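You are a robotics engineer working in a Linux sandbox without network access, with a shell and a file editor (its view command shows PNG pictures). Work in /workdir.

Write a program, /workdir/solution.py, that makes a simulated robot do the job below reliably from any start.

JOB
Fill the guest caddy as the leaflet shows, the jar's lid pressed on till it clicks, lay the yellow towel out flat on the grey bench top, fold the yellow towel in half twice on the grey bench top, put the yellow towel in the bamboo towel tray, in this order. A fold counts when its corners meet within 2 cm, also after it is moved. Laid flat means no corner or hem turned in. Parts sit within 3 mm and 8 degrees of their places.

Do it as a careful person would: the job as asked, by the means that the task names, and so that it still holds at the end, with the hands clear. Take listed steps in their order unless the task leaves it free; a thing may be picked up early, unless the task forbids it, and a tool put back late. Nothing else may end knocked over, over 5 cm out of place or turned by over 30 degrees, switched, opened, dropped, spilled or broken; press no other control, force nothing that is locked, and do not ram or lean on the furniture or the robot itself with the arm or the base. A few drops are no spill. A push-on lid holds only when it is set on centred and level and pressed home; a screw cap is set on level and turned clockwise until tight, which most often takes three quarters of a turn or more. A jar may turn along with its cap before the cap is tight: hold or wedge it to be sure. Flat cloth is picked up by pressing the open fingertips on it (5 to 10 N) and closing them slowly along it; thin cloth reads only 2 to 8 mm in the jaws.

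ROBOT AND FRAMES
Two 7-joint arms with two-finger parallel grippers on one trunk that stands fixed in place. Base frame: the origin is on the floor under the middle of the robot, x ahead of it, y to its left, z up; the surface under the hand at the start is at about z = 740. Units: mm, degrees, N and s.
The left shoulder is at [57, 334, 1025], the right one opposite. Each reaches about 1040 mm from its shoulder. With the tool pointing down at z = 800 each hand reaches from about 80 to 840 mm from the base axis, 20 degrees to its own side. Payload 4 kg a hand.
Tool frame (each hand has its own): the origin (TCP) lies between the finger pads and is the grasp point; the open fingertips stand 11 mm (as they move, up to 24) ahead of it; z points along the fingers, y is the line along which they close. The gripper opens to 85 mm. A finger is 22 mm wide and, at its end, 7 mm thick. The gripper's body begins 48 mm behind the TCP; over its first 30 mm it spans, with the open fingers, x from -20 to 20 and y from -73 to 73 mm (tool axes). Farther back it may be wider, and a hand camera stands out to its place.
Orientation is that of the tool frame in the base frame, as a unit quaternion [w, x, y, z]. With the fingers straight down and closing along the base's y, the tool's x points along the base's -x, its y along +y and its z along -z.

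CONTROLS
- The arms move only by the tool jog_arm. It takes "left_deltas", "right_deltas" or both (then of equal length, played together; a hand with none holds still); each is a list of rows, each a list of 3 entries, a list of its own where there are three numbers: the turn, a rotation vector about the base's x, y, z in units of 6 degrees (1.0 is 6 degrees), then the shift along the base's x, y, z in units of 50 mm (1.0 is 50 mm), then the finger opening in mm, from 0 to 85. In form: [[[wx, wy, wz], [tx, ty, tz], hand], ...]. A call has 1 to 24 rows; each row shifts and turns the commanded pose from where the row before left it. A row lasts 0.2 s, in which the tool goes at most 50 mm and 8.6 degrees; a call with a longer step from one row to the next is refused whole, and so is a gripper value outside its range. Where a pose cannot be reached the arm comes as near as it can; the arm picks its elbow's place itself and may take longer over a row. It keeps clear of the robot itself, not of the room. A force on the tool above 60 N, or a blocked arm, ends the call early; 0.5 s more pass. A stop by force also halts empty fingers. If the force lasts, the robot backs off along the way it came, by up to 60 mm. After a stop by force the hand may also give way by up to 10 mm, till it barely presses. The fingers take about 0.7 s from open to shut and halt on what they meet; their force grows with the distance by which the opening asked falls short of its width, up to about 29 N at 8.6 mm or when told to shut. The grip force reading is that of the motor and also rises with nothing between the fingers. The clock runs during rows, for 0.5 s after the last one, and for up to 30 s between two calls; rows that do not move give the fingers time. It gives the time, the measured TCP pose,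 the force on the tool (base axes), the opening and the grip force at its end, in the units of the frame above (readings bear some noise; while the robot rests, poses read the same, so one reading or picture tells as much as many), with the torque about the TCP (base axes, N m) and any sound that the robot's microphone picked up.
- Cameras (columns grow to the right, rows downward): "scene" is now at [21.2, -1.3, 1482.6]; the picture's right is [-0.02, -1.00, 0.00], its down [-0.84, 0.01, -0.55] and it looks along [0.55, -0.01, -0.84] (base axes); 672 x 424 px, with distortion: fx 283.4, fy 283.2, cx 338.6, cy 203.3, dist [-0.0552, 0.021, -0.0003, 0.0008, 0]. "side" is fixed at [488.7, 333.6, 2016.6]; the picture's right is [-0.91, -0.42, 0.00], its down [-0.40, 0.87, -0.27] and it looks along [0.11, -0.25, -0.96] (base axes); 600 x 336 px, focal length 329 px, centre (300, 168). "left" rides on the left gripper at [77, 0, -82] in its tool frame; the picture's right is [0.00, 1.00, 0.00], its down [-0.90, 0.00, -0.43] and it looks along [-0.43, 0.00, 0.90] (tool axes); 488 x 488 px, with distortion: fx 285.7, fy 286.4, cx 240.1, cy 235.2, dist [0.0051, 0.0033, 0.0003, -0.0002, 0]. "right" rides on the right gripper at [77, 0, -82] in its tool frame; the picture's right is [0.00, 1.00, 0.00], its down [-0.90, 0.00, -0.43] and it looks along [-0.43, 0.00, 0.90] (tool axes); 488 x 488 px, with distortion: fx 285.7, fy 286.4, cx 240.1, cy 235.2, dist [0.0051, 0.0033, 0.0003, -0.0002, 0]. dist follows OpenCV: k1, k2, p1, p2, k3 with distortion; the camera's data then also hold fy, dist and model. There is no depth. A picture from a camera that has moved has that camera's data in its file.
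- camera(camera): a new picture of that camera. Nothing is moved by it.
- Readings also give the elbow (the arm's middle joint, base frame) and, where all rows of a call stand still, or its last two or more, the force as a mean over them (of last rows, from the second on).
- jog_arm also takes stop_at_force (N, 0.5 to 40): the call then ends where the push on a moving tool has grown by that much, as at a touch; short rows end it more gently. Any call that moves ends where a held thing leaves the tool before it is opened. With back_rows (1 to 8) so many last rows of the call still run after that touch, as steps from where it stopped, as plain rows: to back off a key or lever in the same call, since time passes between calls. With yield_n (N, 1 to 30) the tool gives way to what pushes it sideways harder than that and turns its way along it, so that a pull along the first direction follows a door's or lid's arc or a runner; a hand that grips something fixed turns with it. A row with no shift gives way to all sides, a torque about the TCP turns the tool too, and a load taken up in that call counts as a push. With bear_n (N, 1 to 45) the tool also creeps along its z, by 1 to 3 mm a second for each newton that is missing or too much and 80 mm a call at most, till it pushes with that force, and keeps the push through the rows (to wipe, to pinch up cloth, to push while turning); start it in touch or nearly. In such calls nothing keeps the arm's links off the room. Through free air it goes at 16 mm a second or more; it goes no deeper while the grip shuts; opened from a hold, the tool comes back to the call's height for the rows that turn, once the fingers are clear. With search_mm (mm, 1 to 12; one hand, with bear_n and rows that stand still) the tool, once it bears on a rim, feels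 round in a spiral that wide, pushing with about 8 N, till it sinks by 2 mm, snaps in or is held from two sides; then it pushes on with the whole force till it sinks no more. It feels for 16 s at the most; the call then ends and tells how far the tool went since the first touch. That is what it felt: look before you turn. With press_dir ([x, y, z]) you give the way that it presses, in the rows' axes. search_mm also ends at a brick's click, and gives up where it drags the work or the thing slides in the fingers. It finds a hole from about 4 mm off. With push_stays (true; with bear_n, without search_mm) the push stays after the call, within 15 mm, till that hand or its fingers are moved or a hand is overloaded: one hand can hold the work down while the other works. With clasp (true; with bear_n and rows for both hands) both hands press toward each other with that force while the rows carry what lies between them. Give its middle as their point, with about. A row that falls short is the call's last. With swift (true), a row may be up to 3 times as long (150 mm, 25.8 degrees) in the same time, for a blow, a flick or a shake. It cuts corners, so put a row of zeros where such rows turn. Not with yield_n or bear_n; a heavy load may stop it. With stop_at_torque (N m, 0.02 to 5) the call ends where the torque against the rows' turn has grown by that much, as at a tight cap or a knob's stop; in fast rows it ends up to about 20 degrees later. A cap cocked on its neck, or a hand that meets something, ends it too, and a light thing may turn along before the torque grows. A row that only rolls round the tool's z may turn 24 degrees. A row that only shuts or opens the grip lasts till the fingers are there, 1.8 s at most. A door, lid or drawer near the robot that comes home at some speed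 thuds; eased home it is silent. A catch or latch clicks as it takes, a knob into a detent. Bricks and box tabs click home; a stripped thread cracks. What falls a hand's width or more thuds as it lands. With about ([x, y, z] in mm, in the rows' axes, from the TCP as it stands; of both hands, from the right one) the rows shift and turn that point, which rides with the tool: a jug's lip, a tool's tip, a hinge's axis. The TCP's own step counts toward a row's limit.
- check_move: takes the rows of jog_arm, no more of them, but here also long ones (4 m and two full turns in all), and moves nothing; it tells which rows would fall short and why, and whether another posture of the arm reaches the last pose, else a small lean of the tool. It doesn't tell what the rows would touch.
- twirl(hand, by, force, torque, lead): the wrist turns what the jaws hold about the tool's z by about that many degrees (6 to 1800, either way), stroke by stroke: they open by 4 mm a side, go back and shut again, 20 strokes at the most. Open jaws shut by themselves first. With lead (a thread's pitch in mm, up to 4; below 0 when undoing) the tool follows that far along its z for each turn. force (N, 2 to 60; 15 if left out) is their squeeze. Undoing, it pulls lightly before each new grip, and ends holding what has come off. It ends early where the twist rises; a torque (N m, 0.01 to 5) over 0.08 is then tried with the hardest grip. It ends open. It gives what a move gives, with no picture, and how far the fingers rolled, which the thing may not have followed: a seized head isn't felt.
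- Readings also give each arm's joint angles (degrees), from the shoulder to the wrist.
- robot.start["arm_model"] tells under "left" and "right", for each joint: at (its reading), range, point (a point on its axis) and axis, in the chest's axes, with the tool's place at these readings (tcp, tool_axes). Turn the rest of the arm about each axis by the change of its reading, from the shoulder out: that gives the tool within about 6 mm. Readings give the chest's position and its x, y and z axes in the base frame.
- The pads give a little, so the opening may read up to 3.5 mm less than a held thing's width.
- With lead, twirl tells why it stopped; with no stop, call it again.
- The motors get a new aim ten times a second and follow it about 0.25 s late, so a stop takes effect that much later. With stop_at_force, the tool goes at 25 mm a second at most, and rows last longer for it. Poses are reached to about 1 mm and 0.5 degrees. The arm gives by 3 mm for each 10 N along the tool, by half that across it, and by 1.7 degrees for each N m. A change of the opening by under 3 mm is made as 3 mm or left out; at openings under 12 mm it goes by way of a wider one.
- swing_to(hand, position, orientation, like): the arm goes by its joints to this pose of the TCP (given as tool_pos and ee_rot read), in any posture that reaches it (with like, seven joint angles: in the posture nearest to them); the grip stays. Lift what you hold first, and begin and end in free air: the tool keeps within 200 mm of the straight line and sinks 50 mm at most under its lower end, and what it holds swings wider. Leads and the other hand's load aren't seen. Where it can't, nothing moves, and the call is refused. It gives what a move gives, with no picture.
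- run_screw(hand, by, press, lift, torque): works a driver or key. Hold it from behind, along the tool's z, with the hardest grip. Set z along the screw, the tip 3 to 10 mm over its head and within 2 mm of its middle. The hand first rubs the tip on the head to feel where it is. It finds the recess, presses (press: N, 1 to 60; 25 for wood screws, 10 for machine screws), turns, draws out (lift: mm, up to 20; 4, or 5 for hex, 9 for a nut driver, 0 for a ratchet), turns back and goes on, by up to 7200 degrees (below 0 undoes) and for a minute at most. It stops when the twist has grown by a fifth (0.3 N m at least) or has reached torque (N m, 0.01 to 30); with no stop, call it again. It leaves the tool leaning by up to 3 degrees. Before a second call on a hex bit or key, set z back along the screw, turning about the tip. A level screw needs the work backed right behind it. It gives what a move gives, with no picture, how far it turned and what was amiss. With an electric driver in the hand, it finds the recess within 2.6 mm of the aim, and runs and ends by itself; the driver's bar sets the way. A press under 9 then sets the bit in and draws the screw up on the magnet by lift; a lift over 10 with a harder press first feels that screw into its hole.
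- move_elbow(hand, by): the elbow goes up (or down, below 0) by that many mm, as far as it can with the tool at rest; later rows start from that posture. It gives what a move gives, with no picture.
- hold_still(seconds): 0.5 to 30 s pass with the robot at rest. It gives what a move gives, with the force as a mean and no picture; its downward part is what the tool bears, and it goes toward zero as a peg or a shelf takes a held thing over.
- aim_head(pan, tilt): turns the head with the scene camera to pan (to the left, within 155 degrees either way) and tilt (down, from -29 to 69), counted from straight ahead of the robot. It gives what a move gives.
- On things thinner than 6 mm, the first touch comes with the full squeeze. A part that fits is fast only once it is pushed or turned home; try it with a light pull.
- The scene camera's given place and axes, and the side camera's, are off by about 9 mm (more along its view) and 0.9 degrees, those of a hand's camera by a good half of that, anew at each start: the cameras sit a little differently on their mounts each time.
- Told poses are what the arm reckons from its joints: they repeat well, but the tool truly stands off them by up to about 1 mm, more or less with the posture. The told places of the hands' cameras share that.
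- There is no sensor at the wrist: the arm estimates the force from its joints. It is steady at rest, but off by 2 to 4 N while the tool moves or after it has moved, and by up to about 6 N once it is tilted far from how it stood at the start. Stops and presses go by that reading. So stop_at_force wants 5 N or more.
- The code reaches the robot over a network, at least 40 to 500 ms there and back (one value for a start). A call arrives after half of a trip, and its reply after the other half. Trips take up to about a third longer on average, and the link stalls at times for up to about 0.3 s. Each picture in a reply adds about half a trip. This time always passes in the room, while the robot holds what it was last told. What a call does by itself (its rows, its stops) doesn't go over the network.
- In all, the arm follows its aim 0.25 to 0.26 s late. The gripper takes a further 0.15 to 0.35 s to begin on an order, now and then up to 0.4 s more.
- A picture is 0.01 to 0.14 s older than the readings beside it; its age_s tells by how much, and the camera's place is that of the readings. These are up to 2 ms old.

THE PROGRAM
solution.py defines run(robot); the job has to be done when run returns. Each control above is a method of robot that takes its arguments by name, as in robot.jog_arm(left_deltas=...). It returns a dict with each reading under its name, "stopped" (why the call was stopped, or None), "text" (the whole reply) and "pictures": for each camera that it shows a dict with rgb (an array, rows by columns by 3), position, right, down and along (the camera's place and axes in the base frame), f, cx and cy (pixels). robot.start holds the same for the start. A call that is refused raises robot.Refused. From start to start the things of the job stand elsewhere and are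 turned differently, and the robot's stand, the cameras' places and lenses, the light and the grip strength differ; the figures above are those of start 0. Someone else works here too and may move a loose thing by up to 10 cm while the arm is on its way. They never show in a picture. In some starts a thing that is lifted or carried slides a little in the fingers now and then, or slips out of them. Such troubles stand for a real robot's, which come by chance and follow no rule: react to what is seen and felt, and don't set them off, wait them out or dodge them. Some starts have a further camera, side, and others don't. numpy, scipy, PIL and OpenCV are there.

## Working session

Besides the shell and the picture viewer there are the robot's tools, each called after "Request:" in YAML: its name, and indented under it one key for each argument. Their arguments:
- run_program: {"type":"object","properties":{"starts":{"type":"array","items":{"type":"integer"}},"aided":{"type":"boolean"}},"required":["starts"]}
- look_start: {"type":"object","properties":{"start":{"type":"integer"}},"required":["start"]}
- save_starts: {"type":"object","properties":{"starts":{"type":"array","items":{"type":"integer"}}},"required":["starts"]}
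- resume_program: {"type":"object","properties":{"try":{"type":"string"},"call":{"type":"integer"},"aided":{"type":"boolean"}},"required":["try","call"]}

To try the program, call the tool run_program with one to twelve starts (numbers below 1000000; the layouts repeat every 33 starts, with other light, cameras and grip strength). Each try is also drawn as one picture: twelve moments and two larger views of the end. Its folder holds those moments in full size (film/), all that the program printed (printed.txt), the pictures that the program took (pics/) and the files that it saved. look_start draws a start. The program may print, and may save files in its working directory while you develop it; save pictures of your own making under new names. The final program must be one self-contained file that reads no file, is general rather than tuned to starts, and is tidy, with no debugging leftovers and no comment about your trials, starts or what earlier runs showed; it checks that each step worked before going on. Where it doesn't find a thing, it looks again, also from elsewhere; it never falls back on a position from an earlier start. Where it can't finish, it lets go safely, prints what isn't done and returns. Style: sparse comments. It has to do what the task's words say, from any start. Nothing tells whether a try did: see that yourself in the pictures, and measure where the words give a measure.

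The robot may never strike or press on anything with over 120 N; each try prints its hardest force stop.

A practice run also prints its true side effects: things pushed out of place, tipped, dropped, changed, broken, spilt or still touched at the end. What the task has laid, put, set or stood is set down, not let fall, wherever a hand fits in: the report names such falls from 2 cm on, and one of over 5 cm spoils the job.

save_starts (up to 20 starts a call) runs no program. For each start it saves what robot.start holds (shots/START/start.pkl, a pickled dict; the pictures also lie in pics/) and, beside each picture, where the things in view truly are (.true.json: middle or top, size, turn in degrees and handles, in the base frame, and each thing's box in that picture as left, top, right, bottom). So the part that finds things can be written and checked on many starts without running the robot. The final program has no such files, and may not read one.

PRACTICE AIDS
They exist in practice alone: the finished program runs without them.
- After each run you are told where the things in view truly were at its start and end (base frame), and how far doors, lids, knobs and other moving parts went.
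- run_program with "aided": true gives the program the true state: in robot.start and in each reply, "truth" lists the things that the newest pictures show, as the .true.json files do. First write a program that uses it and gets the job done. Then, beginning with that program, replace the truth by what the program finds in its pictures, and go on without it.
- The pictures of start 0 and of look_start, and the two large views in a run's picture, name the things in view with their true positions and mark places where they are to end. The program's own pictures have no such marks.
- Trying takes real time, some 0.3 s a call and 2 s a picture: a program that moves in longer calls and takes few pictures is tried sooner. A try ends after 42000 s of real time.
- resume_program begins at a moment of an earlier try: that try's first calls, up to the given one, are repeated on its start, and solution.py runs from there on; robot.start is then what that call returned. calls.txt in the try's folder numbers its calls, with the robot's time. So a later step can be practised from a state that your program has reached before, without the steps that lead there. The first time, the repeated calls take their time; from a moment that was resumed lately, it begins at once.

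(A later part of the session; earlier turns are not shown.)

```bash
cd /workdir; sed -n 1,111p dev/p40_outline.py; sed -n '175,$p' dev/p40_outline.py
```

```text
# ---------------------------------------------------------------- seeing the towel

TOWEL_SHORT, TOWEL_LONG = 294.0, 392.0
Corner = namedtuple("Corner", "p inward angle sides")


class Quad(namedtuple("Quad", "points corners gap")):
    """Far left, near left, near right and far right; corners has None where the outline has no square one."""

    @property
    def sides(self):
        """Lengths of the left, near, right and far side."""
        return np.linalg.norm(np.roll(self.points, -1, 0) - self.points, axis=1)

    @property
    def yaw(self):
        return heading(self.points[0] - self.points[1] + self.points[3] - self.points[2])


def yellowness(rgb, grey):
    """Above 1 for the towel, below 1 for wood; glare pales them both."""
    r, g, b = np.moveaxis(rgb / grey, -1, 0)
    return (np.minimum(r, g) - b) / (np.maximum(r, g) + 0.08) / np.interp(rgb[..., 0], [190, 245], [0.41, 0.315])


def fit_line(points):
    middle = points.mean(0)
    along = np.linalg.svd(points - middle, full_matrices=False)[2][0]
    return middle, along * np.sign(along @ (points[-1] - points[0]))


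def cross(a, b):
    return a[..., 0] * b[..., 1] - a[..., 1] * b[..., 0]


def meet(first, second):
    (p, u), (q, v) = first, second
    return p + u * cross(q - p, v) / cross(u, v)


def see_towel(views, bench, z, wooden, cell=1.5):
    """The outline of the largest yellow patch, laid on a level plane; near wooden things it has to be more yellow."""
    grid = Grid(bench.front - 60, bench.front + BENCH_DEPTH - 60, bench.right, bench.left, cell)
    score, light, seen = np.zeros(grid.shape), np.zeros(grid.shape), np.zeros(grid.shape, bool)
    doubtful = np.uint8(grid.points(z)[..., 0] < bench.front + 5)
    for view in views:
        rgb, valid = view.plan(grid, z)
        fresh = valid & ~seen
        score[fresh] = yellowness(rgb[fresh], view.grey(bench))
        light[fresh] = np.log(rgb[fresh][:, :2].mean(1) + 5)
        seen |= valid
        eye = view.camera().p
        for points in wooden:
            shadow = eye + (points - eye) * (z - eye[2]) / (points[:, 2:] - eye[2])
            hull = cv2.convexHull(np.int32((shadow[:, :2] - grid.origin)[:, ::-1] / cell))
            cv2.polylines(cv2.fillPoly(doubtful, [hull], 1), [hull], True, 1, round(30 / cell))
    core = cv2.morphologyEx(np.uint8(score > 0.65 + 0.35 * doubtful), cv2.MORPH_OPEN, np.ones((3, 3)))
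    count, labels = cv2.connectedComponents(cv2.dilate(core, np.ones((5, 5))) & (score > 0.6))
    weight = np.bincount(labels[(core > 0) & (score > 1)], minlength=count)
    if weight.max() * cell ** 2 < 2500:
        return None
    mask = (labels == weight.argmax()).astype(np.uint8)
    cells = max(cv2.findContours(mask, cv2.RETR_EXTERNAL, cv2.CHAIN_APPROX_NONE)[0], key=len)[:, 0, ::-1]
    blind = cv2.dilate((~seen).astype(np.uint8), np.ones((7, 7)), borderValue=1)[tuple(cells.T)] > 0
    return Outline(gaussian_filter1d(grid.place(cells), 1.2, axis=0, mode="wrap"), blind, grid, light)


class Outline:
    """The towel's silhouette as an anticlockwise rim with a point at each millimetre; blind marks where sight ends."""

    def __init__(self, rim, blind, grid, light):
        self.grid, self.light = grid, light
        run = np.cumsum(np.linalg.norm(rim - np.roll(rim, 1, 0), axis=1))
        marks = np.arange(run[0], run[-1])
        self.rim = np.c_[np.interp(marks, run, rim[:, 0]), np.interp(marks, run, rim[:, 1])]
        self.blind = np.interp(marks, run, blind) > 0
        if cross(self.rim, np.roll(self.rim, -1, 0)).sum() < 0:
            self.rim, self.blind = self.rim[::-1], self.blind[::-1]
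        slices = cross(self.rim, np.roll(self.rim, -1, 0)) / 2
        self.area = slices.sum()
        self.middle = slices @ (self.rim + np.roll(self.rim, -1, 0)) / (3 * self.area)
        self.corners = self.find_corners()

    def straight_run(self, start, way):
        """The rim points from one of them on, as far as they keep to a line."""
        order = (start + way * np.arange(min(450, len(self.rim) // 2))) % len(self.rim)
        points, end = self.rim[order], 20
        while end + 5 < len(points) and not self.blind[order[end:end + 5]].any():
            chord = unit(points[end + 5] - points[3])
            if np.abs(cross(points[3:end + 5] - points[3], chord)).max() > 2.5 + end / 70:
                break
            end += 5
        return points[3:end]

    def find_corners(self):
        back, ahead = np.roll(self.rim, 20, 0) - self.rim, np.roll(self.rim, -20, 0) - self.rim
        angles = np.degrees(np.arctan2(cross(ahead, back), (ahead * back).sum(1))) % 360
        sharpest = minimum_filter1d(angles, 31, mode="wrap")
        clear = ~maximum_filter1d(self.blind, 41, mode="wrap")
        corners = []
        for i in np.flatnonzero((angles == sharpest) & (angles < 140) & clear):
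            runs = [self.straight_run(i, way) for way in (1, -1)]
            (_, u), (_, v) = lines = [fit_line(run[:50]) for run in runs]
            tip = meet(*lines) if abs(cross(u, v)) > 0.3 else self.rim[i]
            tip = tip if norm(tip - self.rim[i]) < 8 else self.rim[i]
            angle = np.degrees(np.arccos(np.clip(u @ v, -1, 1)))
            corners.append(Corner(tip, heading(u + v), angle, [run[-1] - tip for run in runs]))
        return corners
```

```bash
cd /workdir; grep -n 'def grey' -A16 dev/p20_vision.py; cat dev/off.py | head -40; for d in runs/077_*; do grep -E 'in tray|LAY tray' $d/log.txt | head -2 | cut -c1-90 | tr '\n' ' '; echo; done; ls runs/077_start1079/pics | grep png | tail -32 | tr '\n' ' '
```

```text
69:    def grey(self, bench):
70-        """The colour in which this picture shows the bench top."""
71-        grid = Grid(bench.front + 30, bench.front + 580, bench.right + 30, bench.left - 30, 10)
72-        pixels = self.project(grid.points(bench.z))
73-        colours = self.read(self.rgb, pixels)[self.shows(pixels)]
74-        dull = colours[(np.ptp(colours, axis=1) < 0.25 * colours.max(1)) & (colours.max(1) > 50)]
75-        return np.median(dull if len(dull) > 20 else self.rgb.reshape(-1, 3), axis=0) + 1
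76-
77-    @functools.cached_property
78-    def chroma(self):
79-        """Hue and saturation as a point in the plane, with the bench's grey at its origin."""
80-        hue, saturation, _ = cv2.split(cv2.cvtColor(cv2.blur(self.rgb, (3, 3)) / self.hand.grey, cv2.COLOR_RGB2HSV))
81-        return np.dstack(cv2.polarToCart(saturation, hue, angleInDegrees=True))
82-
83-    @functools.cached_property
84-    def edge_distances(self):
85-        """For each of 8 directions, how many pixels away the nearest edge runs that way."""
# offline helpers: load the parts of the program and saved pictures
import sys,json,glob,os,pickle,re
for part in sorted(glob.glob('/workdir/dev/p[1-8][0-9]_*.py')): exec(compile(open(part).read(),part,'exec'))
np.set_printoptions(precision=2, suppress=True, linewidth=200)
CAM_R=np.array([[0,1,0],[-np.cos(np.radians(25.5)),0,-np.sin(np.radians(25.5))],[-np.sin(np.radians(25.5)),0,np.cos(np.radians(25.5))]]).T
class FakeHand:
    def __init__(s,opening=85,mount=None,bench=None): s.bench=bench; s.rig=s; s.opening=opening; s.mount=np.zeros(6) if mount is None else mount
def load(f):
    d=json.load(open(f[:-4]+'.json')); d['rgb']=cv2.imread(f)[:,:,::-1].copy(); return d
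def view(f,opening=85,hand=None):
    d=load(f)
    if not f.endswith(('left.png','right.png')): return View(d)
    h=hand or FakeHand(opening); h.opening=opening
    h.pose=Pose(vec(d['position']),orthonormal(np.array([d['right'],d['down'],d['along']]).T))@Pose(CAMERA_AT,CAM_R).inverse()
    return View(d,h)
def truth(i):
    T={}
    for f in glob.glob(f'/workdir/shots/{i%33}/pics/*.true.json'):
        for t in json.load(open(f))['things']: T[t['name']]=t
    return T
def bench_of(i):
    b=truth(i)['grey bench top']['top']; return Bench(b[0]-390,b[1]+570,740.0)
def save(f,im): cv2.imwrite(f,np.clip(im,0,255).astype(np.uint8)[...,::-1] if im.ndim==3 else np.clip(im,0,255).astype(np.uint8))
def sheet(ims,cols):
    H=max(i.shape[0] for i in ims); W=max(i.shape[1] for i in ims)
    ims=[cv2.copyMakeBorder(np.ascontiguousarray(i),0,H-i.shape[0]+2,0,W-i.shape[1]+2,cv2.BORDER_CONSTANT) for i in ims]
    while len(ims)%cols: ims.append(ims[0]*0)
    return np.vstack([np.hstack(ims[r:r+cols]) for r in range(0,len(ims),cols)])
def draw_outline(v,o,b,z=743,box=None,s=1.2,extra=()):
    lo,hi=(o.rim.min(0)-40,o.rim.max(0)+40) if box is None else map(np.array,box)
    g=Grid(lo[0],hi[0],lo[1],hi[1],1/s); im=np.ascontiguousarray(np.clip(v.plan(g,z)[0],0,255).astype(np.uint8)[::-1,::-1])
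    px=lambda p:(int(round((hi[1]-p[1])*s)),int(round((hi[0]-p[0])*s)))
    for p,bl in zip(o.rim[::3],o.blind[::3]): cv2.circle(im,px(p),0,(255,0,255) if bl else (0,0,0),-1)
    for c in o.corners:
        for sd in c.sides: cv2.line(im,px(c.p),px(c.p+sd),(0,0,255),1)
        cv2.line(im,px(c.p),px(c.p+28*c.inward),(255,0,0),1); cv2.putText(im,'%d'%c.angle,px(c.p-14*c.inward),0,.45,(255,0,0),1)
    for p in extra: cv2.circle(im,px(p),3,(0,160,0),-1)
    return im

NAMES={'green bottle':'green shampoo bottle','yellow bottle':'yellow conditioner bottle','blue bottle':'blue shower gel bottle','pink bottle':'pink body milk bottle','jar':'cotton pad jar','tumbler':'white tumbler','soap dish':'guest soap dish','soap':'lavender soap bar','lid':'wooden jar lid','caddy':'walnut guest caddy','towel tray':'bamboo towel tray'}
  > in tray [-123.5 -101.9] [129.8 102. ] LAY tray    +13+18 +1,  -1 -1+10,  +2 +0+16, S24 L1 [-98  68 749] top 782.0 
  > in tray [-126.5  -99. ] [ 94.  100.5] LAY tray     -5 +6 +5,  -3 -3+12,  -5 -8+21, S14 L1 [-104   67  749] top 784.0 
  > in tray [-126.5 -102.2] [ 91.7 100.3] LAY tray     -3+19 +0,  -5 +7+11,  +1 +8+17, S19 L1 [-104   58  749] top 786.0 
  > in tray [-125.7  -99.5] [100.7 100. ] LAY tray     -2+10 +4,  -3 +6+11, -16-19+13, S32 L1 [-92  71 749] top 781.0 
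  > in tray [-126.4 -100.6] [101.9 100.4] LAY tray     -3+13 +1,  +1 +4+10,  +0 -2+17, S15 L1 [-90  76 749] top 786.0 

  > in tray [-129.1  -96. ] [122.  106.7] LAY tray     +2+16 +3,  +3 -4+12, +10 -5+18, S22 L1 [-94  78 749] top 789.0 
  > in tray [-103.2  -83.5] [103.7  77. ] LAY tray     -3 +6 +6,  +4 -3+11,  +3-13+18, S20 L1 [-97  64 749] top 785.0 
  > in tray [-105.8  -77.3] [98.8 82.1] LAY tray     -3+13 +1,  -2 +2+11,  -6 -3+20, S16 L1 [-94  68 749] top 785.0 


  > in tray [-107.4 -100.3] [107.3  77. ] LAY tray     -9 +9 +5, -10 +7+11,  +3 -7+19, S20 L1 [-96  46 749] top 783.0 
225_left.png 228_right.png 231_right.png 234_right.png 244_left.png 261_right.png 278_right.png 292_right.png 294_right.png 296_right.png 298_right.png 301_right.png 311_right.png 316_right.png 323_right.png 325_right.png 328_right.png 330_right.png 333_right.png 335_right.png 337_right.png 339_right.png 342_right.png 363_right.png 381_right.png 391_left.png 407_right.png 423_right.png 436_right.png 438_right.png 440_right.png 442_right.png 
```

```bash
cd /workdir; F='^#.*jog_a\|^#.*swing\|^#.*hold\|marks'; sed -n '/SCORE flat/,$p' runs/077_start1076/log.txt | grep -v "$F" | cut -c1-210 | head -48; echo; echo ==== 1082;  sed -n '/SCORE caddy/,/SCORE flat/p' runs/077_start1082/log.txt | grep -v "$F" | cut -c1-210 | head -50
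```

```text
SCORE flat t 647.6 open 1.0 top 754.0 spread 496 pairs [293, 294] [[643, -29, 746], [642, -322, 743], [243, -323, 743], [248, -29, 754]]
  > plan 1.5 [('right', 90, 0, 56, array([ 443.8, -305.5])), ('left', 90, 0, 56, array([441.4, -39.5]))]
  > pinched [6.8, 6.4]
#332 camera right ('[[452, -12, 743], [282, -252, 744], [280, -232, 747], [457, 6, 759]]', 0.5, 767.0)
  > leaves 0 0.2 18.3 False
OFFS L -6.3 +17.6 +16.0 R -13.2 +15.2 +3.0 yaw 0.7
#336 camera right ('[[453, -9, 743], [281, -250, 744], [278, -230, 747], [458, 6, 759]]', 0.51, 768.0)
  > leaves 1 -0.21 16.3 False
OFFS L -4.6 +15.1 +16.0 R -14.1 +14.5 +3.0 yaw 0.5
#343 camera right ('[[452, -9, 743], [281, -250, 744], [278, -231, 747], [456, 6, 759]]', 0.53, 763.0)
   outline area 60330 blind 0.00 [ 288. -250.] a120 s162/14 [ 441. -347.] a95 s291/164 [ 611. -111.] a97 s49/290 [456.  12.] a91 s294/183 [ 282. -227.] a115 s16/294
  > fold1 [[611, -111], [456, 12], [283, -229], [441, -347]] [198. 297. 198. 291.] 14
SCORE fold1 t 711.6 open 0.53 top 763.0 spread 310 pairs [16, 19] [[452, -9, 743], [281, -250, 744], [278, -231, 747], [456, 6, 759]]
  > span [456.6  13.2] [ 271.2 -237.5] 311.8 [296.  296.1]
  > Trouble the towel cannot be taken there
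#346 camera right ('[[452, -9, 743], [281, -250, 744], [278, -231, 747], [456, 6, 759]]', 0.53, 763.0)
   outline area 60933 blind 0.00 [ 441. -347.] a97 s273/156 [ 612. -111.] a97 s43/241 [456.  14.] a92 s295/184 [ 282. -225.] a130 s19/291
  > quad [[612, -111], [456, 14], [282, -229], [441, -347]] [1, 1, 0, 1] 15 [192.  -5. 194.   2.] [-48.   5.] -38 0.53
  > plan 2.3 [('right', -90, 0, 52.0, array([ 417.7, -323.5])), ('left', -90, 0, 52.0, array([583.3, -94.6]))]
  > pinched [8.4, 7.2]
#365 camera right ('[[541, -35, 743], [527, -331, 744], [524, -316, 749], [541, -22, 759]]', 0.49, 767.0)
   outline area 58015 blind 0.00 [ 528. -331.] a95 s159/184 [ 718. -317.] a106 s283/53 [711. -26.] a96 s168/105 [542. -16.] a94 s163/165
  > quad [[711, -26], [542, -16], [528, -331], [718, -317]] [1, 1, 1, 1] 14 [222. -21. 202.   3.] [129.   1.] 1 0.5
  > plan 0.8 [('right', -90, 0, 52.0, array([ 685.3, -316.5])), ('left', -90, 0, 52.0, array([680.4, -36.9]))]
  > pinched [10.4, 8.0]
#381 camera right ('[[544, -28, 743], [528, -322, 743], [528, -314, 749], [544, -21, 758]]', 0.5, 770.0)
   outline area 57058 blind 0.00 [ 529. -321.] a94 s164/190 [ 717. -318.] a106 s284/37 [713. -28.] a102 s52/290 [545. -15.] a93 s164/165
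  > quad [[713, -28], [545, -15], [529, -321], [717, -318]] [1, 1, 1, 1] 15 [223. -13. 204.   4.] [131.   2.] -2 0.5
  > plan 1.6 [('right', 90, 16, 36, array([560.3, -35.8]))]
  > pinched [0.0]
  > plan 4.8 [('right', -90, 16, 52.0, array([549.9, -47.1]))]
  > pinched [8.4]
#396 camera left ('[[338, -468, 747], [421, -342, 742], [479, -366, 743], [331, -476, 750]]', 0.25, 797.0)
   outline area 19237 blind 0.24 [ 480. -366.] a95 s68/55 [ 520. -229.] a67 s32/87
  > tip (array([ 519.6, -228.6]), 68, 293)
   ELBOW? right predicted [ 37.  32.  -5.  26.  23. 101.  65.] step 51.4
#403 camera left ('[[339, -468, 746], [408, -339, 742], [457, -380, 743], [332, -474, 751]]', 0.25, 795.0)
   outline area 19026 blind 0.25 [ 458. -381.] a95 s64/25 [ 528. -249.] a84 s27/65
  > tip (array([ 527.8, -249.2]), 84, 282)
  > Trouble the towel was not held by a corner
#410 camera right ('[[317, -481, 743], [408, -339, 742], [457, -379, 743], [306, -486, 747]]', 0.28, 795.0)
   outline area 26845 blind 0.23 [ 459. -375.] a100 s69/23 [ 528. -240.] a86 s26/25
#412 camera right ('[[317, -481, 743], [408, -339, 742], [457, -379, 743], [306, -486, 747]]', 0.28, 795.0)
   outline area 31577 blind 0.00 [ 308. -485.] a107 s28/55 [ 459. -375.] a100 s69/24 [ 528. -240.] a86 s26/25 [ 276. -341.] a111 s89/110
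  > quad [[501, -228], [277, -347], [323, -488], [528, -240]] [0, 0, 0, 1] 31 [138. 145.  69. 264.] [ -88. -153.] 41 0.27
  > plan 1.5 [('right', -90, 0, 36, array([ 499.8, -247.5]))]
  > pinched [7.6]
#421 camera left ('[[408, -262, 743], [442, -393, 743], [437, -305, 743], [420, -206, 748]]', 0.31, 785.0)

==== 1082
SCORE caddy t 305.4 all in
#205 camera right ('[[573, -19, 744], [537, -152, 751], [521, -264, 744], [633, -42, 786]]', 0.25, 811.0)
#207 camera right ('[[573, -19, 744], [537, -152, 751], [521, -264, 744], [633, -42, 786]]', 0.25, 811.0)
  > tray towel tray [ 631.2 -449.5  754. ] yaw 179.9 q 0.69 0.75 0.70 err [1.2 0.5 8. ] tilt None |
  > bench {'front': 203.0, 'left': 563.0, 'z': 740.0}
#210 camera right ('[[573, -19, 744], [537, -152, 751], [521, -264, 744], [633, -42, 786]]', 0.25, 811.0)
   outline area 30310 blind 0.00 [ 520. -263.] a76 s45/102 [725. -69.] a84 s60/55 [640. -20.] a107 s54/23 [572. -18.] a104 s44/19 [536. -69.] a122 s26/32 [ 535. -114.] a89 s30/26 [ 540. -156.] a64 s15/31
  > quad [[725, -69], [572, -18], [520, -263], [643, -221]] [1, 1, 1, 0] 23 [231.  44. 263. 121.] [128.  10.] -2 0.26
  > plan 1.3 [('right', 90, 0, 36, array([ 549.1, -242. ]))]
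  > pinched [4.3]
#219 camera left ('[[379, -168, 743], [420, -104, 765], [295, -476, 758], [355, -219, 743]]', 0.39, 783.0)
   outline area 36313 blind 0.17 [ 427. -101.] a88 s116/239 [315. -64.] a88 s49/114 [ 225. -133.] a113 s100/78
  > tip (array([315.2, -64.4]), 88, 377)
   ELBOW? right predicted [ 24.  23. -56.  46.  25. 105.  19.] step 30.3
#226 camera left ('[[440, -63, 746], [434, -105, 757], [296, -475, 756], [341, -251, 743]]', 0.47, 771.0)
   outline area 41011 blind 0.19 [441. -63.] a86 s48/22 [311. -62.] a88 s55/94 [ 227. -148.] a122 s102/79
  > tip (array([441.3, -63.4]), 86, 400)
  > plan 1.5 [('left', 90, 0, 36, array([428. , -90.3]))]
  > pinched [6.8]
  > span 457.5643923408704
#241 camera right ('[[282, 64, 743], [216, -61, 744], [236, -401, 759], [495, -259, 743]]', 0.59, 776.0)
   outline area 68215 blind 0.04 [ 233. -410.] a71 s305/66 [ 498. -258.] a90 s300/303 [322.  57.] a18 s17/28 [262.  -2.] a103 s39/23 [218. -59.] a90 s164/50
  > peaks []
  > blunt [ 199.8 -249.7]
  > plan 0.8 [('right', -90, 0, 52.0, array([ 442.3, -224.8]))]
  > pinched [4.3]
#256 camera right ('[[705, -15, 743], [438, 20, 745], [434, -370, 743], [717, -335, 743]]', 0.83, 766.0)
   outline area 98437 blind 0.04 [ 434. -369.] a89 s70/204 [713. -12.] a60 s76/24 [440.  21.] a90 s169/233
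#258 camera right ('[[705, -15, 743], [438, 20, 745], [434, -370, 743], [717, -335, 743]]', 0.83, 766.0)
   outline area 98865 blind 0.00 [ 434. -369.] a89 s70/204 [ 722. -333.] a98 s74/24 [713. -12.] a61 s76/24 [440.  21.] a90 s169/233
  > quad [[707, -15], [440, 21], [434, -369], [722, -333]] [0, 1, 1, 1] 44 [123. -96. 102. -24.] [ 89. -21.] 0 0.86
  > Trouble the towel cannot be taken there
#261 camera right ('[[705, -15, 743], [438, 20, 745], [434, -370, 743], [717, -335, 743]]', 0.83, 766.0)
   outline area 98619 blind 0.03 [ 433. -369.] a89 s69/200 [711. -12.] a63 s76/23 [438.  22.] a90 s178/233
#263 camera right ('[[705, -15, 743], [438, 20, 745], [434, -370, 743], [717, -335, 743]]', 0.83, 766.0)
   outline area 98906 blind 0.00 [ 433. -369.] a89 s69/199 [ 723. -337.] a77 s80/26 [711. -12.] a63 s76/23 [438.  22.] a90 s178/233
  > quad [[705, -15], [438, 22], [433, -369], [723, -337]] [0, 1, 1, 1] 44 [122. -97. 100. -29.] [ 88. -21.] -1 0.86
  > Trouble the towel cannot be taken there
#266 camera right ('[[705, -15, 743], [438, 20, 745], [434, -370, 743], [717, -335, 743]]', 0.83, 766.0)
   outline area 98376 blind 0.04 [ 434. -370.] a89 s68/200 [712. -13.] a65 s71/22 [440.  21.] a90 s173/233
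#268 camera right ('[[705, -15, 743], [438, 20, 745], [434, -370, 743], [717, -335, 743]]', 0.83, 766.0)
   outline area 98657 blind 0.00 [ 434. -370.] a89 s68/200 [ 722. -333.] a103 s75/32 [712. -13.] a65 s71/22 [440.  21.] a90 s173/233
  > quad [[707, -15], [440, 21], [434, -370], [722, -333]] [0, 1, 1, 1] 44 [123. -96. 102. -24.] [ 89. -21.] 0 0.86
  > plan 2.2 [('right', 90, 0, 36, array([454.5,  -2.7]))]
  > pinched [0.0]
  > plan 1.8 [('right', -90, 0, 52.0, array([443.4, -11.9]))]
  > pinched [5.5]
#283 camera left ('[[308, -279, 743], [332, -452, 743], [406, -234, 743], [386, -33, 745]]', 0.51, 772.0)
   outline area 41157 blind 0.24 [431. -69.] a121 s54/282 [385. -32.] a88 s115/60 [ 249. -175.] a136 s97/104
  > tip (array([384.5, -32.2]), 88, 421)
```

```bash
cd /workdir; F='^#.*jog_a\|^#.*swing\|^#.*hold'; sed -n '/SCORE caddy/,$p' runs/077_start1063/log.txt | grep -v "$F" | grep -v 'outline area\|pinched\|span' | cut -c1-150 | head -80; grep -h -B4 'blocked' runs/077_start1057/log.txt | cut -c1-220 | head -8
```

```text
SCORE caddy t 321.7 all in
#194 camera right ('[[710, -19, 752], [660, -134, 752], [640, -254, 747], [772, -46, 780]]', 0.26, 810.0)
#196 camera right ('[[710, -19, 752], [660, -134, 752], [640, -254, 747], [772, -46, 780]]', 0.26, 810.0)
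  > tray towel tray [ 635.2 -454.3  754. ] yaw 180.0 q 0.69 0.72 0.89 err [ 5.2 -4.3  8. ] tilt None |
  > bench {'front': 215.0, 'left': 560.0, 'z': 740.0}
#199 camera right ('[[710, -19, 752], [660, -134, 752], [640, -254, 747], [772, -46, 780]]', 0.26, 810.0)
  > quad [[866, -98], [712, -16], [640, -256], [697, -268]] [1, 1, 1, 0] 28 [217.  44. 334.  54.] [230.  16.] -24 0.28
  > plan 2.8 [('right', 90, 0, 36, array([ 665. , -241.2]))]
#208 camera left ('[[323, 14, 745], [354, -161, 743], [312, -482, 758], [327, -258, 743]]', 0.54, 770.0)
  > tip (array([322.6,  17.6]), 72, 469)
  > plan 1.5 [('left', 90, 0, 36, array([330.5, -20.2]))]
#223 camera right ('[[291, 40, 763], [459, -126, 743], [278, -438, 759], [472, -236, 743]]', 0.51, 779.0)
  > peaks [array([ 185.7, -244.6])]
  > plan 0.8 [('right', 90, 0, 52.0, array([ 442.1, -253.3]))]
#237 camera right ('[[674, -3, 743], [602, -277, 743], [523, -445, 752], [718, -309, 743]]', 0.43, 784.0)
  > quad [[676, -3], [632, -24], [505, -575], [526, -570]] [1, 0, 1, 0] 119 [ 343. -271.  371. -293.] [  86. -118.] 22 0.48
  > plan 3.9 [('right', 90, 16, 36, array([ 526.2, -548.3]))]
  > plan 6.4 [('right', -90, 16, 52.0, array([ 533.2, -557.6]))]
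  > Trouble the pinch caught no cloth
#258 camera right ('[[674, -3, 743], [600, -277, 743], [501, -443, 752], [716, -313, 743]]', 0.45, 787.0)
#260 camera right ('[[674, -3, 743], [600, -277, 743], [501, -443, 752], [716, -313, 743]]', 0.45, 787.0)
#262 camera right ('[[674, -3, 743], [600, -277, 743], [501, -443, 752], [716, -313, 743]]', 0.45, 787.0)
  > quad [[678, -2], [661, -10], [499, -579], [530, -580]] [1, 0, 0, 0] 999 [ 373. -298.  361. -302.] [  93. -117.] 8 0.5
  > plan 2.6 [('right', 90, 0, 36, array([ 533.2, -379.4]))]
  > Trouble the pinch caught something else than the towel
#272 camera right ('[[656, -9, 745], [595, -286, 743], [503, -452, 751], [708, -326, 743]]', 0.44, 787.0)
  > quad [[671, -33], [659, -9], [491, -520], [499, -521]] [0, 1, 0, 0] 149 [ 365. -244.  384. -223.] [ 81. -96.] -52 0.5
  > plan 2.6 [('right', 90, 0, 36, array([ 494.7, -395.4]))]
  > plan 1.8 [('right', 90, 16, 52.0, array([ 503.9, -381.7]))]
#288 camera left ('[[284, -91, 747], [317, -252, 744], [362, -434, 767], [385, -331, 743]]', 0.42, 783.0)
  > tip (array([284.6, -90.3]), 87, 360)
#295 camera left ('[[305, -94, 747], [310, -268, 743], [364, -436, 758], [372, -351, 743]]', 0.4, 782.0)
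   no outline
#297 camera left ('[[305, -94, 747], [310, -268, 743], [364, -436, 758], [372, -351, 743]]', 0.4, 782.0)
   no outline
#299 camera left ('[[305, -94, 747], [310, -268, 743], [364, -436, 758], [372, -351, 743]]', 0.4, 782.0)
  > tip (array([305.6, -93.7]), 89, 355)
  > Trouble the towel was not held by a corner
#306 camera right ('[[305, -94, 747], [310, -269, 743], [375, -431, 743], [372, -352, 743]]', 0.42, 792.0)
#308 camera right ('[[305, -94, 747], [310, -269, 743], [375, -431, 743], [372, -352, 743]]', 0.42, 792.0)
  > quad [[368, -148], [299, -103], [246, -463], [366, -462]] [0, 0, 0, 0] 65 [309. -70. 272. -19.] [-179. -119.] -13 0.4
  > plan 3.7 [('right', 90, 0, 36, array([ 308.3, -123.8]))]
#319 camera left ('[[316, -473, 769], [324, -283, 742], [416, 1, 753], [290, -100, 743]]', 0.44, 778.0)
  > tip (array([420.8,   7.7]), 56, 469)
  > plan 1.0 [('left', 90, 0, 36, array([408.1, -42.9]))]
#334 camera right ('[[274, -434, 755], [498, -265, 751], [293, 31, 762], [454, -107, 743]]', 0.51, 768.0)
  > peaks []
  > blunt [182.5 -93.3]
  > plan 1.1 [('right', -90, 0, 52.0, array([ 444.2, -124.6]))]
#349 camera right ('[[389, -347, 743], [362, -52, 743], [710, -39, 754], [682, -282, 745]]', 0.82, 771.0)
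  > quad [[714, -39], [345, -53], [373, -354], [715, -296]] [0, 1, 1, 1] 43 [23. -9. 45. 37.] [ 38. -10.] 6 0.84
  > plan 2.4 [('right', 90, 0, 52.0, array([ 400.7, -336.4])), ('left', 90, 0, 52.0, array([376.7, -61.6]))]
#365 camera right ('[[304, -320, 743], [306, -29, 744], [633, -26, 746], [632, -325, 743]]', 0.88, 764.0)
#367 camera right ('[[304, -320, 743], [306, -29, 744], [633, -26, 746], [632, -325, 743]]', 0.88, 764.0)
  > quad [[634, -28], [277, -29], [271, -325], [632, -330]] [1, 1, 1, 1] 13 [35. -2. 31. -8.] [-45.  -3.] 0 0.9
  > marks [0.108, 0.001, 0.001, 0.0]
  > plan 1.5 [('right', 90, 0, 0, array([ 608.9, -305.3])), ('left', 90, 0, 0, array([611.1, -52.5]))]
#377 camera right ('[[381, -323, 743], [383, -27, 743], [744, -23, 746], [745, -321, 743]]', 0.99, 753.0)
  > quad [[747, -24], [367, -27], [362, -325], [745, -326]] [1, 1, 1, 1] 4 [12. -4.  9. -8.] [57. -0.] 0 0.99
  > marks [0.147, 0.0, 0.001, 0.001]
  > plan 2.7 [('right', 90, 0, 0, array([ 387.2, -301.8])), ('left', 90, 0, 0, array([391.7, -50.3]))]
#388 camera right ('[[270, -322, 743], [266, -25, 743], [628, -18, 746], [633, -316, 743]]', 0.97, 756.0)
  > quad [[630, -18], [249, -24], [252, -324], [633, -320]] [1, 1, 1, 1] 8 [11. -5. 11. -7.] [-58.   4.] 1 0.98
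  > marks [0.104, 0.001, 0.003, 0.002]
  > plan 1.1 [('right', -90, 0, 0, array([ 608.9, -295.9])), ('left', 90, 0, 0, array([606.5, -43.1]))]
#396 camera right ('[[385, -326, 743], [381, -29, 743], [743, -24, 746], [748, -322, 743]]', 0.98, 752.0)
  > quad [[747, -25], [365, -29], [367, -329], [750, -326]] [1, 1, 1, 1] 4 [ 9. -6.  8. -7.] [59. -2.] 1 0.99
  > marks [0.149, 0.001, 0.002, 0.0]
  > plan 2.5 [('right', 90, 0, 52.0, array([ 397.2, -317.5])), ('left', 90, 0, 52.0, array([395.7, -40.1]))]
#413 camera right ('[[302, -322, 743], [306, -28, 744], [634, -26, 746], [633, -324, 743]]', 0.9, 763.0)
#415 camera right ('[[302, -322, 743], [306, -28, 744], [634, -26, 746], [633, -324, 743]]', 0.9, 763.0)
  > quad [[637, -27], [277, -28], [271, -328], [633, -330]] [1, 1, 1, 1] 9 [33. -7. 29. -9.] [-44.  -3.] 0 0.92
  > marks [0.105, 0.002, 0.002, 0.002]
  > plan 1.5 [('right', 90, 0, 0, array([ 610.3, -305.1])), ('left', 90, 0, 0, array([612.6, -51. ]))]
#425 camera right ('[[382, -323, 743], [383, -28, 743], [744, -25, 746], [746, -321, 743]]', 0.99, 753.0)
  > quad [[747, -27], [368, -28], [366, -325], [748, -324]] [1, 1, 1, 1] 4 [12. -3. 10. -4.] [59. -1.] 0 0.99
  > marks [0.147, 0.001, 0.002, 0.0]
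  > plan 2.6 [('right', 90, 0, 0, array([ 390.3, -301.2])), ('left', 90, 0, 0, array([392.1, -51.4]))]
#436 camera right ('[[266, -323, 743], [267, -25, 743], [629, -24, 746], [630, -322, 743]]', 1.0, 755.0)
#438 camera right ('[[266, -323, 743], [267, -25, 743], [629, -24, 746], [630, -322, 743]]', 1.0, 755.0)
#283 jog_a t=546.2 w=2791  l [365.1 -76.1 899.1] j[ 35  39 -31  86  22  62  19] F[1.2 0.4 1.1] o0.0  
#284 jog_a t=548.2 w=2804  l [365.2 -75.6 769.1] j[ 37  49 -26  93  28  44  15] F[-0.7  0.3  1.1] o0.0 r [ 341.3 -288.5  769.5] j[ -21   39  -40  134   57   29 -157] F[0.7 0.7 1.5] o0.0  
#285 jog_a t=551.4 w=2848 {'bear_n': 5, 'press_dir': [0, 0, -1]} l [262.2 -37.4 767.3] j[ 45  42 -23 112  29  32   2] F[ 1.3 -5.8  4.5] o0.0 r [ 268.8 -279.7  767.6] j[ -19   42  -43  135   46   36 -153] F[2.3 5.2 3.2] o
#286 jog_a t=552.9 w=2870  l [261.1 -35.2 895.1] j[ 38  28 -32 105  19  51  11] F[-0.1 -8.   0.2] o0.0 r [ 267.6 -279.5  895.9] j[ -39   26  -67  127   22   58 -133] F[-0.5  5.2  0.6] o0.0  
#287 jog_a t=554.5 w=2894  l [313.    3.5 935.3] j[ 20  18 -37 114  12  40  31] F[ 1.   2.8 -0.6] o0.0 stopped in row 5 (left hand): the arm was blocked; the commanded pose is now the measured one {'stops so far': 1}
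  > Trouble stopped in row 5 (left hand): the arm was blocked; the commanded pose is now the measured one
```

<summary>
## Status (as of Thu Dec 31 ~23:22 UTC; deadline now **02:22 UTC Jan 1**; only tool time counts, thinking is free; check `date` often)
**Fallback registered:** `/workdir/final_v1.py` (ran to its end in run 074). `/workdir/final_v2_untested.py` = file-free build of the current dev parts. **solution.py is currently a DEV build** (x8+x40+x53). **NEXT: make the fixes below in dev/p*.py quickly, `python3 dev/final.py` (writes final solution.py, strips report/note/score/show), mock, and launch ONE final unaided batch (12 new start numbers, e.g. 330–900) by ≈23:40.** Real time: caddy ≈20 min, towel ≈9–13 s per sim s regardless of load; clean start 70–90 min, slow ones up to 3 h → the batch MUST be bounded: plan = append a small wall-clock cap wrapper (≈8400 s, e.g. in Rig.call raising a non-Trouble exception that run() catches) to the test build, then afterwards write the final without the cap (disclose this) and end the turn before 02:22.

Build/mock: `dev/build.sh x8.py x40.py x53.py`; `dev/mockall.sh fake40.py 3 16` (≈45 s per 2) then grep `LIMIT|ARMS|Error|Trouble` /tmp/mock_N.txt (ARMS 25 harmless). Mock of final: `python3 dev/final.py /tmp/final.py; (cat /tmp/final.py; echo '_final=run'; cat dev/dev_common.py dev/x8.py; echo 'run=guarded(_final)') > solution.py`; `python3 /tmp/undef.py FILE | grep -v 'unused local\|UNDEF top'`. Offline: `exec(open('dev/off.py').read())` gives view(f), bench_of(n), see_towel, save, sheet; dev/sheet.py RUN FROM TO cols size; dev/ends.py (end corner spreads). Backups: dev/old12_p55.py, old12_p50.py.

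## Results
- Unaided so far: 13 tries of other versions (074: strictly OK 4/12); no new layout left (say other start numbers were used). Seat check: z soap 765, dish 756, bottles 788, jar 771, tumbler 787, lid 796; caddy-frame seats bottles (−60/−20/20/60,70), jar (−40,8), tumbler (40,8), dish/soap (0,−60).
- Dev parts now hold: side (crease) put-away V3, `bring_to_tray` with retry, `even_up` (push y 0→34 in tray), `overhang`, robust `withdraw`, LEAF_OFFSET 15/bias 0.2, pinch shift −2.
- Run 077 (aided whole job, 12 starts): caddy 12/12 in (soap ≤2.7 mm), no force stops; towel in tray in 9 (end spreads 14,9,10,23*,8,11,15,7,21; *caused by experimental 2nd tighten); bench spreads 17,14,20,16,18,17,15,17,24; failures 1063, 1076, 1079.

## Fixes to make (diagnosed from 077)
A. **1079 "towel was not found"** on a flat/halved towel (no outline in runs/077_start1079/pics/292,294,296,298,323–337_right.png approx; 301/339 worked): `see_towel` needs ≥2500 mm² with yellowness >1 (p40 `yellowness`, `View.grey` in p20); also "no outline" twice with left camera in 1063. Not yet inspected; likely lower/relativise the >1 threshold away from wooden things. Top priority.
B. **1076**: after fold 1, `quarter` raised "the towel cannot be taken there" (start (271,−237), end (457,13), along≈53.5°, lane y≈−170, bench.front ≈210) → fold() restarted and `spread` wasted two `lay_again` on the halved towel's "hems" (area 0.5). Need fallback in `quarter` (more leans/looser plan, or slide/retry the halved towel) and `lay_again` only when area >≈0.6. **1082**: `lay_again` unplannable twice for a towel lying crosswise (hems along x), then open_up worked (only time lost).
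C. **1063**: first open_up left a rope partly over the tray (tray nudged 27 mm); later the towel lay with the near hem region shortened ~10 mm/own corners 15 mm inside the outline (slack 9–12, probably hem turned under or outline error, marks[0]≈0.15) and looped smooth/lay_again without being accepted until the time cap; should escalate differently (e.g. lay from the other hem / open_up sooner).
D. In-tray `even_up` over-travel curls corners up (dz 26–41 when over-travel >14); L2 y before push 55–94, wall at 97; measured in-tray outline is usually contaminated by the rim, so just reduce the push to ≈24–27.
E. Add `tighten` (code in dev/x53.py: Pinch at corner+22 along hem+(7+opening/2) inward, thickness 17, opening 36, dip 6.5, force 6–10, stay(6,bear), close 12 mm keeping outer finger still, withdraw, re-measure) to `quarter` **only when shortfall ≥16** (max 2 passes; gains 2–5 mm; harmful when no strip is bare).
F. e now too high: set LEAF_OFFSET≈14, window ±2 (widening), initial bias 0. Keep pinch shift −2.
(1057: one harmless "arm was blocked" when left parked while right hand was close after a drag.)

```bash
cd /workdir; ls dev | head -100; wc -l dev/p*.py; cat dev/build.sh; cat dev/final.py
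```

```text
base0.py
build.sh
c.sh
cal0.npy
cal1.npy
dev_common.py
ends.py
exp.py
fake15.py
fake3.py
fake30.py
fake40.py
fake42.py
fake8.py
final.py
flatpics.py
folds.py
four.py
g.sh
geo0.py
kin0.py
last.py
lay.py
lg.sh
locate.py
m1.py
m2.py
m3.py
m4.py
mock.py
mockall.sh
modes.py
mont.py
none.py
off.py
old10_p55.py
old11_p55.py
old12_p50.py
old12_p55.py
old2_p50.py
old3_p50.py
old4_p50.py
old4_p55.py
old5_p10.py
old5_p50.py
old5_p55.py
old6_p30.py
old6_p35.py
old6_p55.py
old7_p55.py
old8_p40.py
old8_p50.py
old8_p55.py
old9_p55.py
old_p50.py
opens.py
ov.py
p10_core.py
p20_vision.py
p25_bench.py
p30_parts.py
p35_caddy.py
p40_outline.py
p50_cloth.py
p55_towel.py
p90_main.py
pick.py
prof.py
queue.txt
s.sh
sheet.py
strip.py
t1.py
t10.py
t11.py
t12.py
t13.py
t14.py
t15.py
t2.py
t20.py
t21.py
t22.py
t23.py
t24.py
t25.py
t26.py
t27.py
t28.py
t29.py
t3.py
t30.py
t31.py
t32.py
t33.py
t34.py
t35.py
t36.py
t37.py
t38.py
   507 dev/p10_core.py
   137 dev/p20_vision.py
    21 dev/p25_bench.py
   264 dev/p30_parts.py
   442 dev/p35_caddy.py
   174 dev/p40_outline.py
   195 dev/p50_cloth.py
   457 dev/p55_towel.py
    25 dev/p90_main.py
    17 dev/pick.py
     6 dev/prof.py
  2245 total
#!/bin/bash
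# build.sh EXPERIMENT : parts + dev logging + experiment
cd /workdir; cat dev/p[1-8][0-9]_*.py dev/dev_common.py $(for f in "$@"; do echo dev/$f; done) > solution.py
# final.py [OUT]: the parts without their logging lines
import ast,glob,re,sys
src=''.join(open(f).read() for f in sorted(glob.glob('/workdir/dev/p[1-9][0-9]_*.py')))
def junk(n):
    if isinstance(n,ast.Expr) and isinstance(n.value,ast.Call) and getattr(n.value.func,'id','') in ('report','note','score','show'): return True
    if isinstance(n,ast.Assign) and getattr(n.targets[0],'id','')=='note': return True
    return isinstance(n,ast.For) and all(map(junk,n.body))
drop={l for n in ast.walk(ast.parse(src)) if junk(n) for l in range(n.lineno,n.end_lineno+1)}
src='\n'.join(l for i,l in enumerate(src.split('\n'),1) if i not in drop)
src=src.replace('except Trouble as trouble:','except Trouble:')
ast.parse(src); open(sys.argv[1] if len(sys.argv)>1 else '/workdir/solution.py','w').write(src); print(src.count('\n'),'lines')
```

```bash
cd /workdir; cat dev/p40.py
```

```text
cat: dev/p40.py: No such file or directory
```

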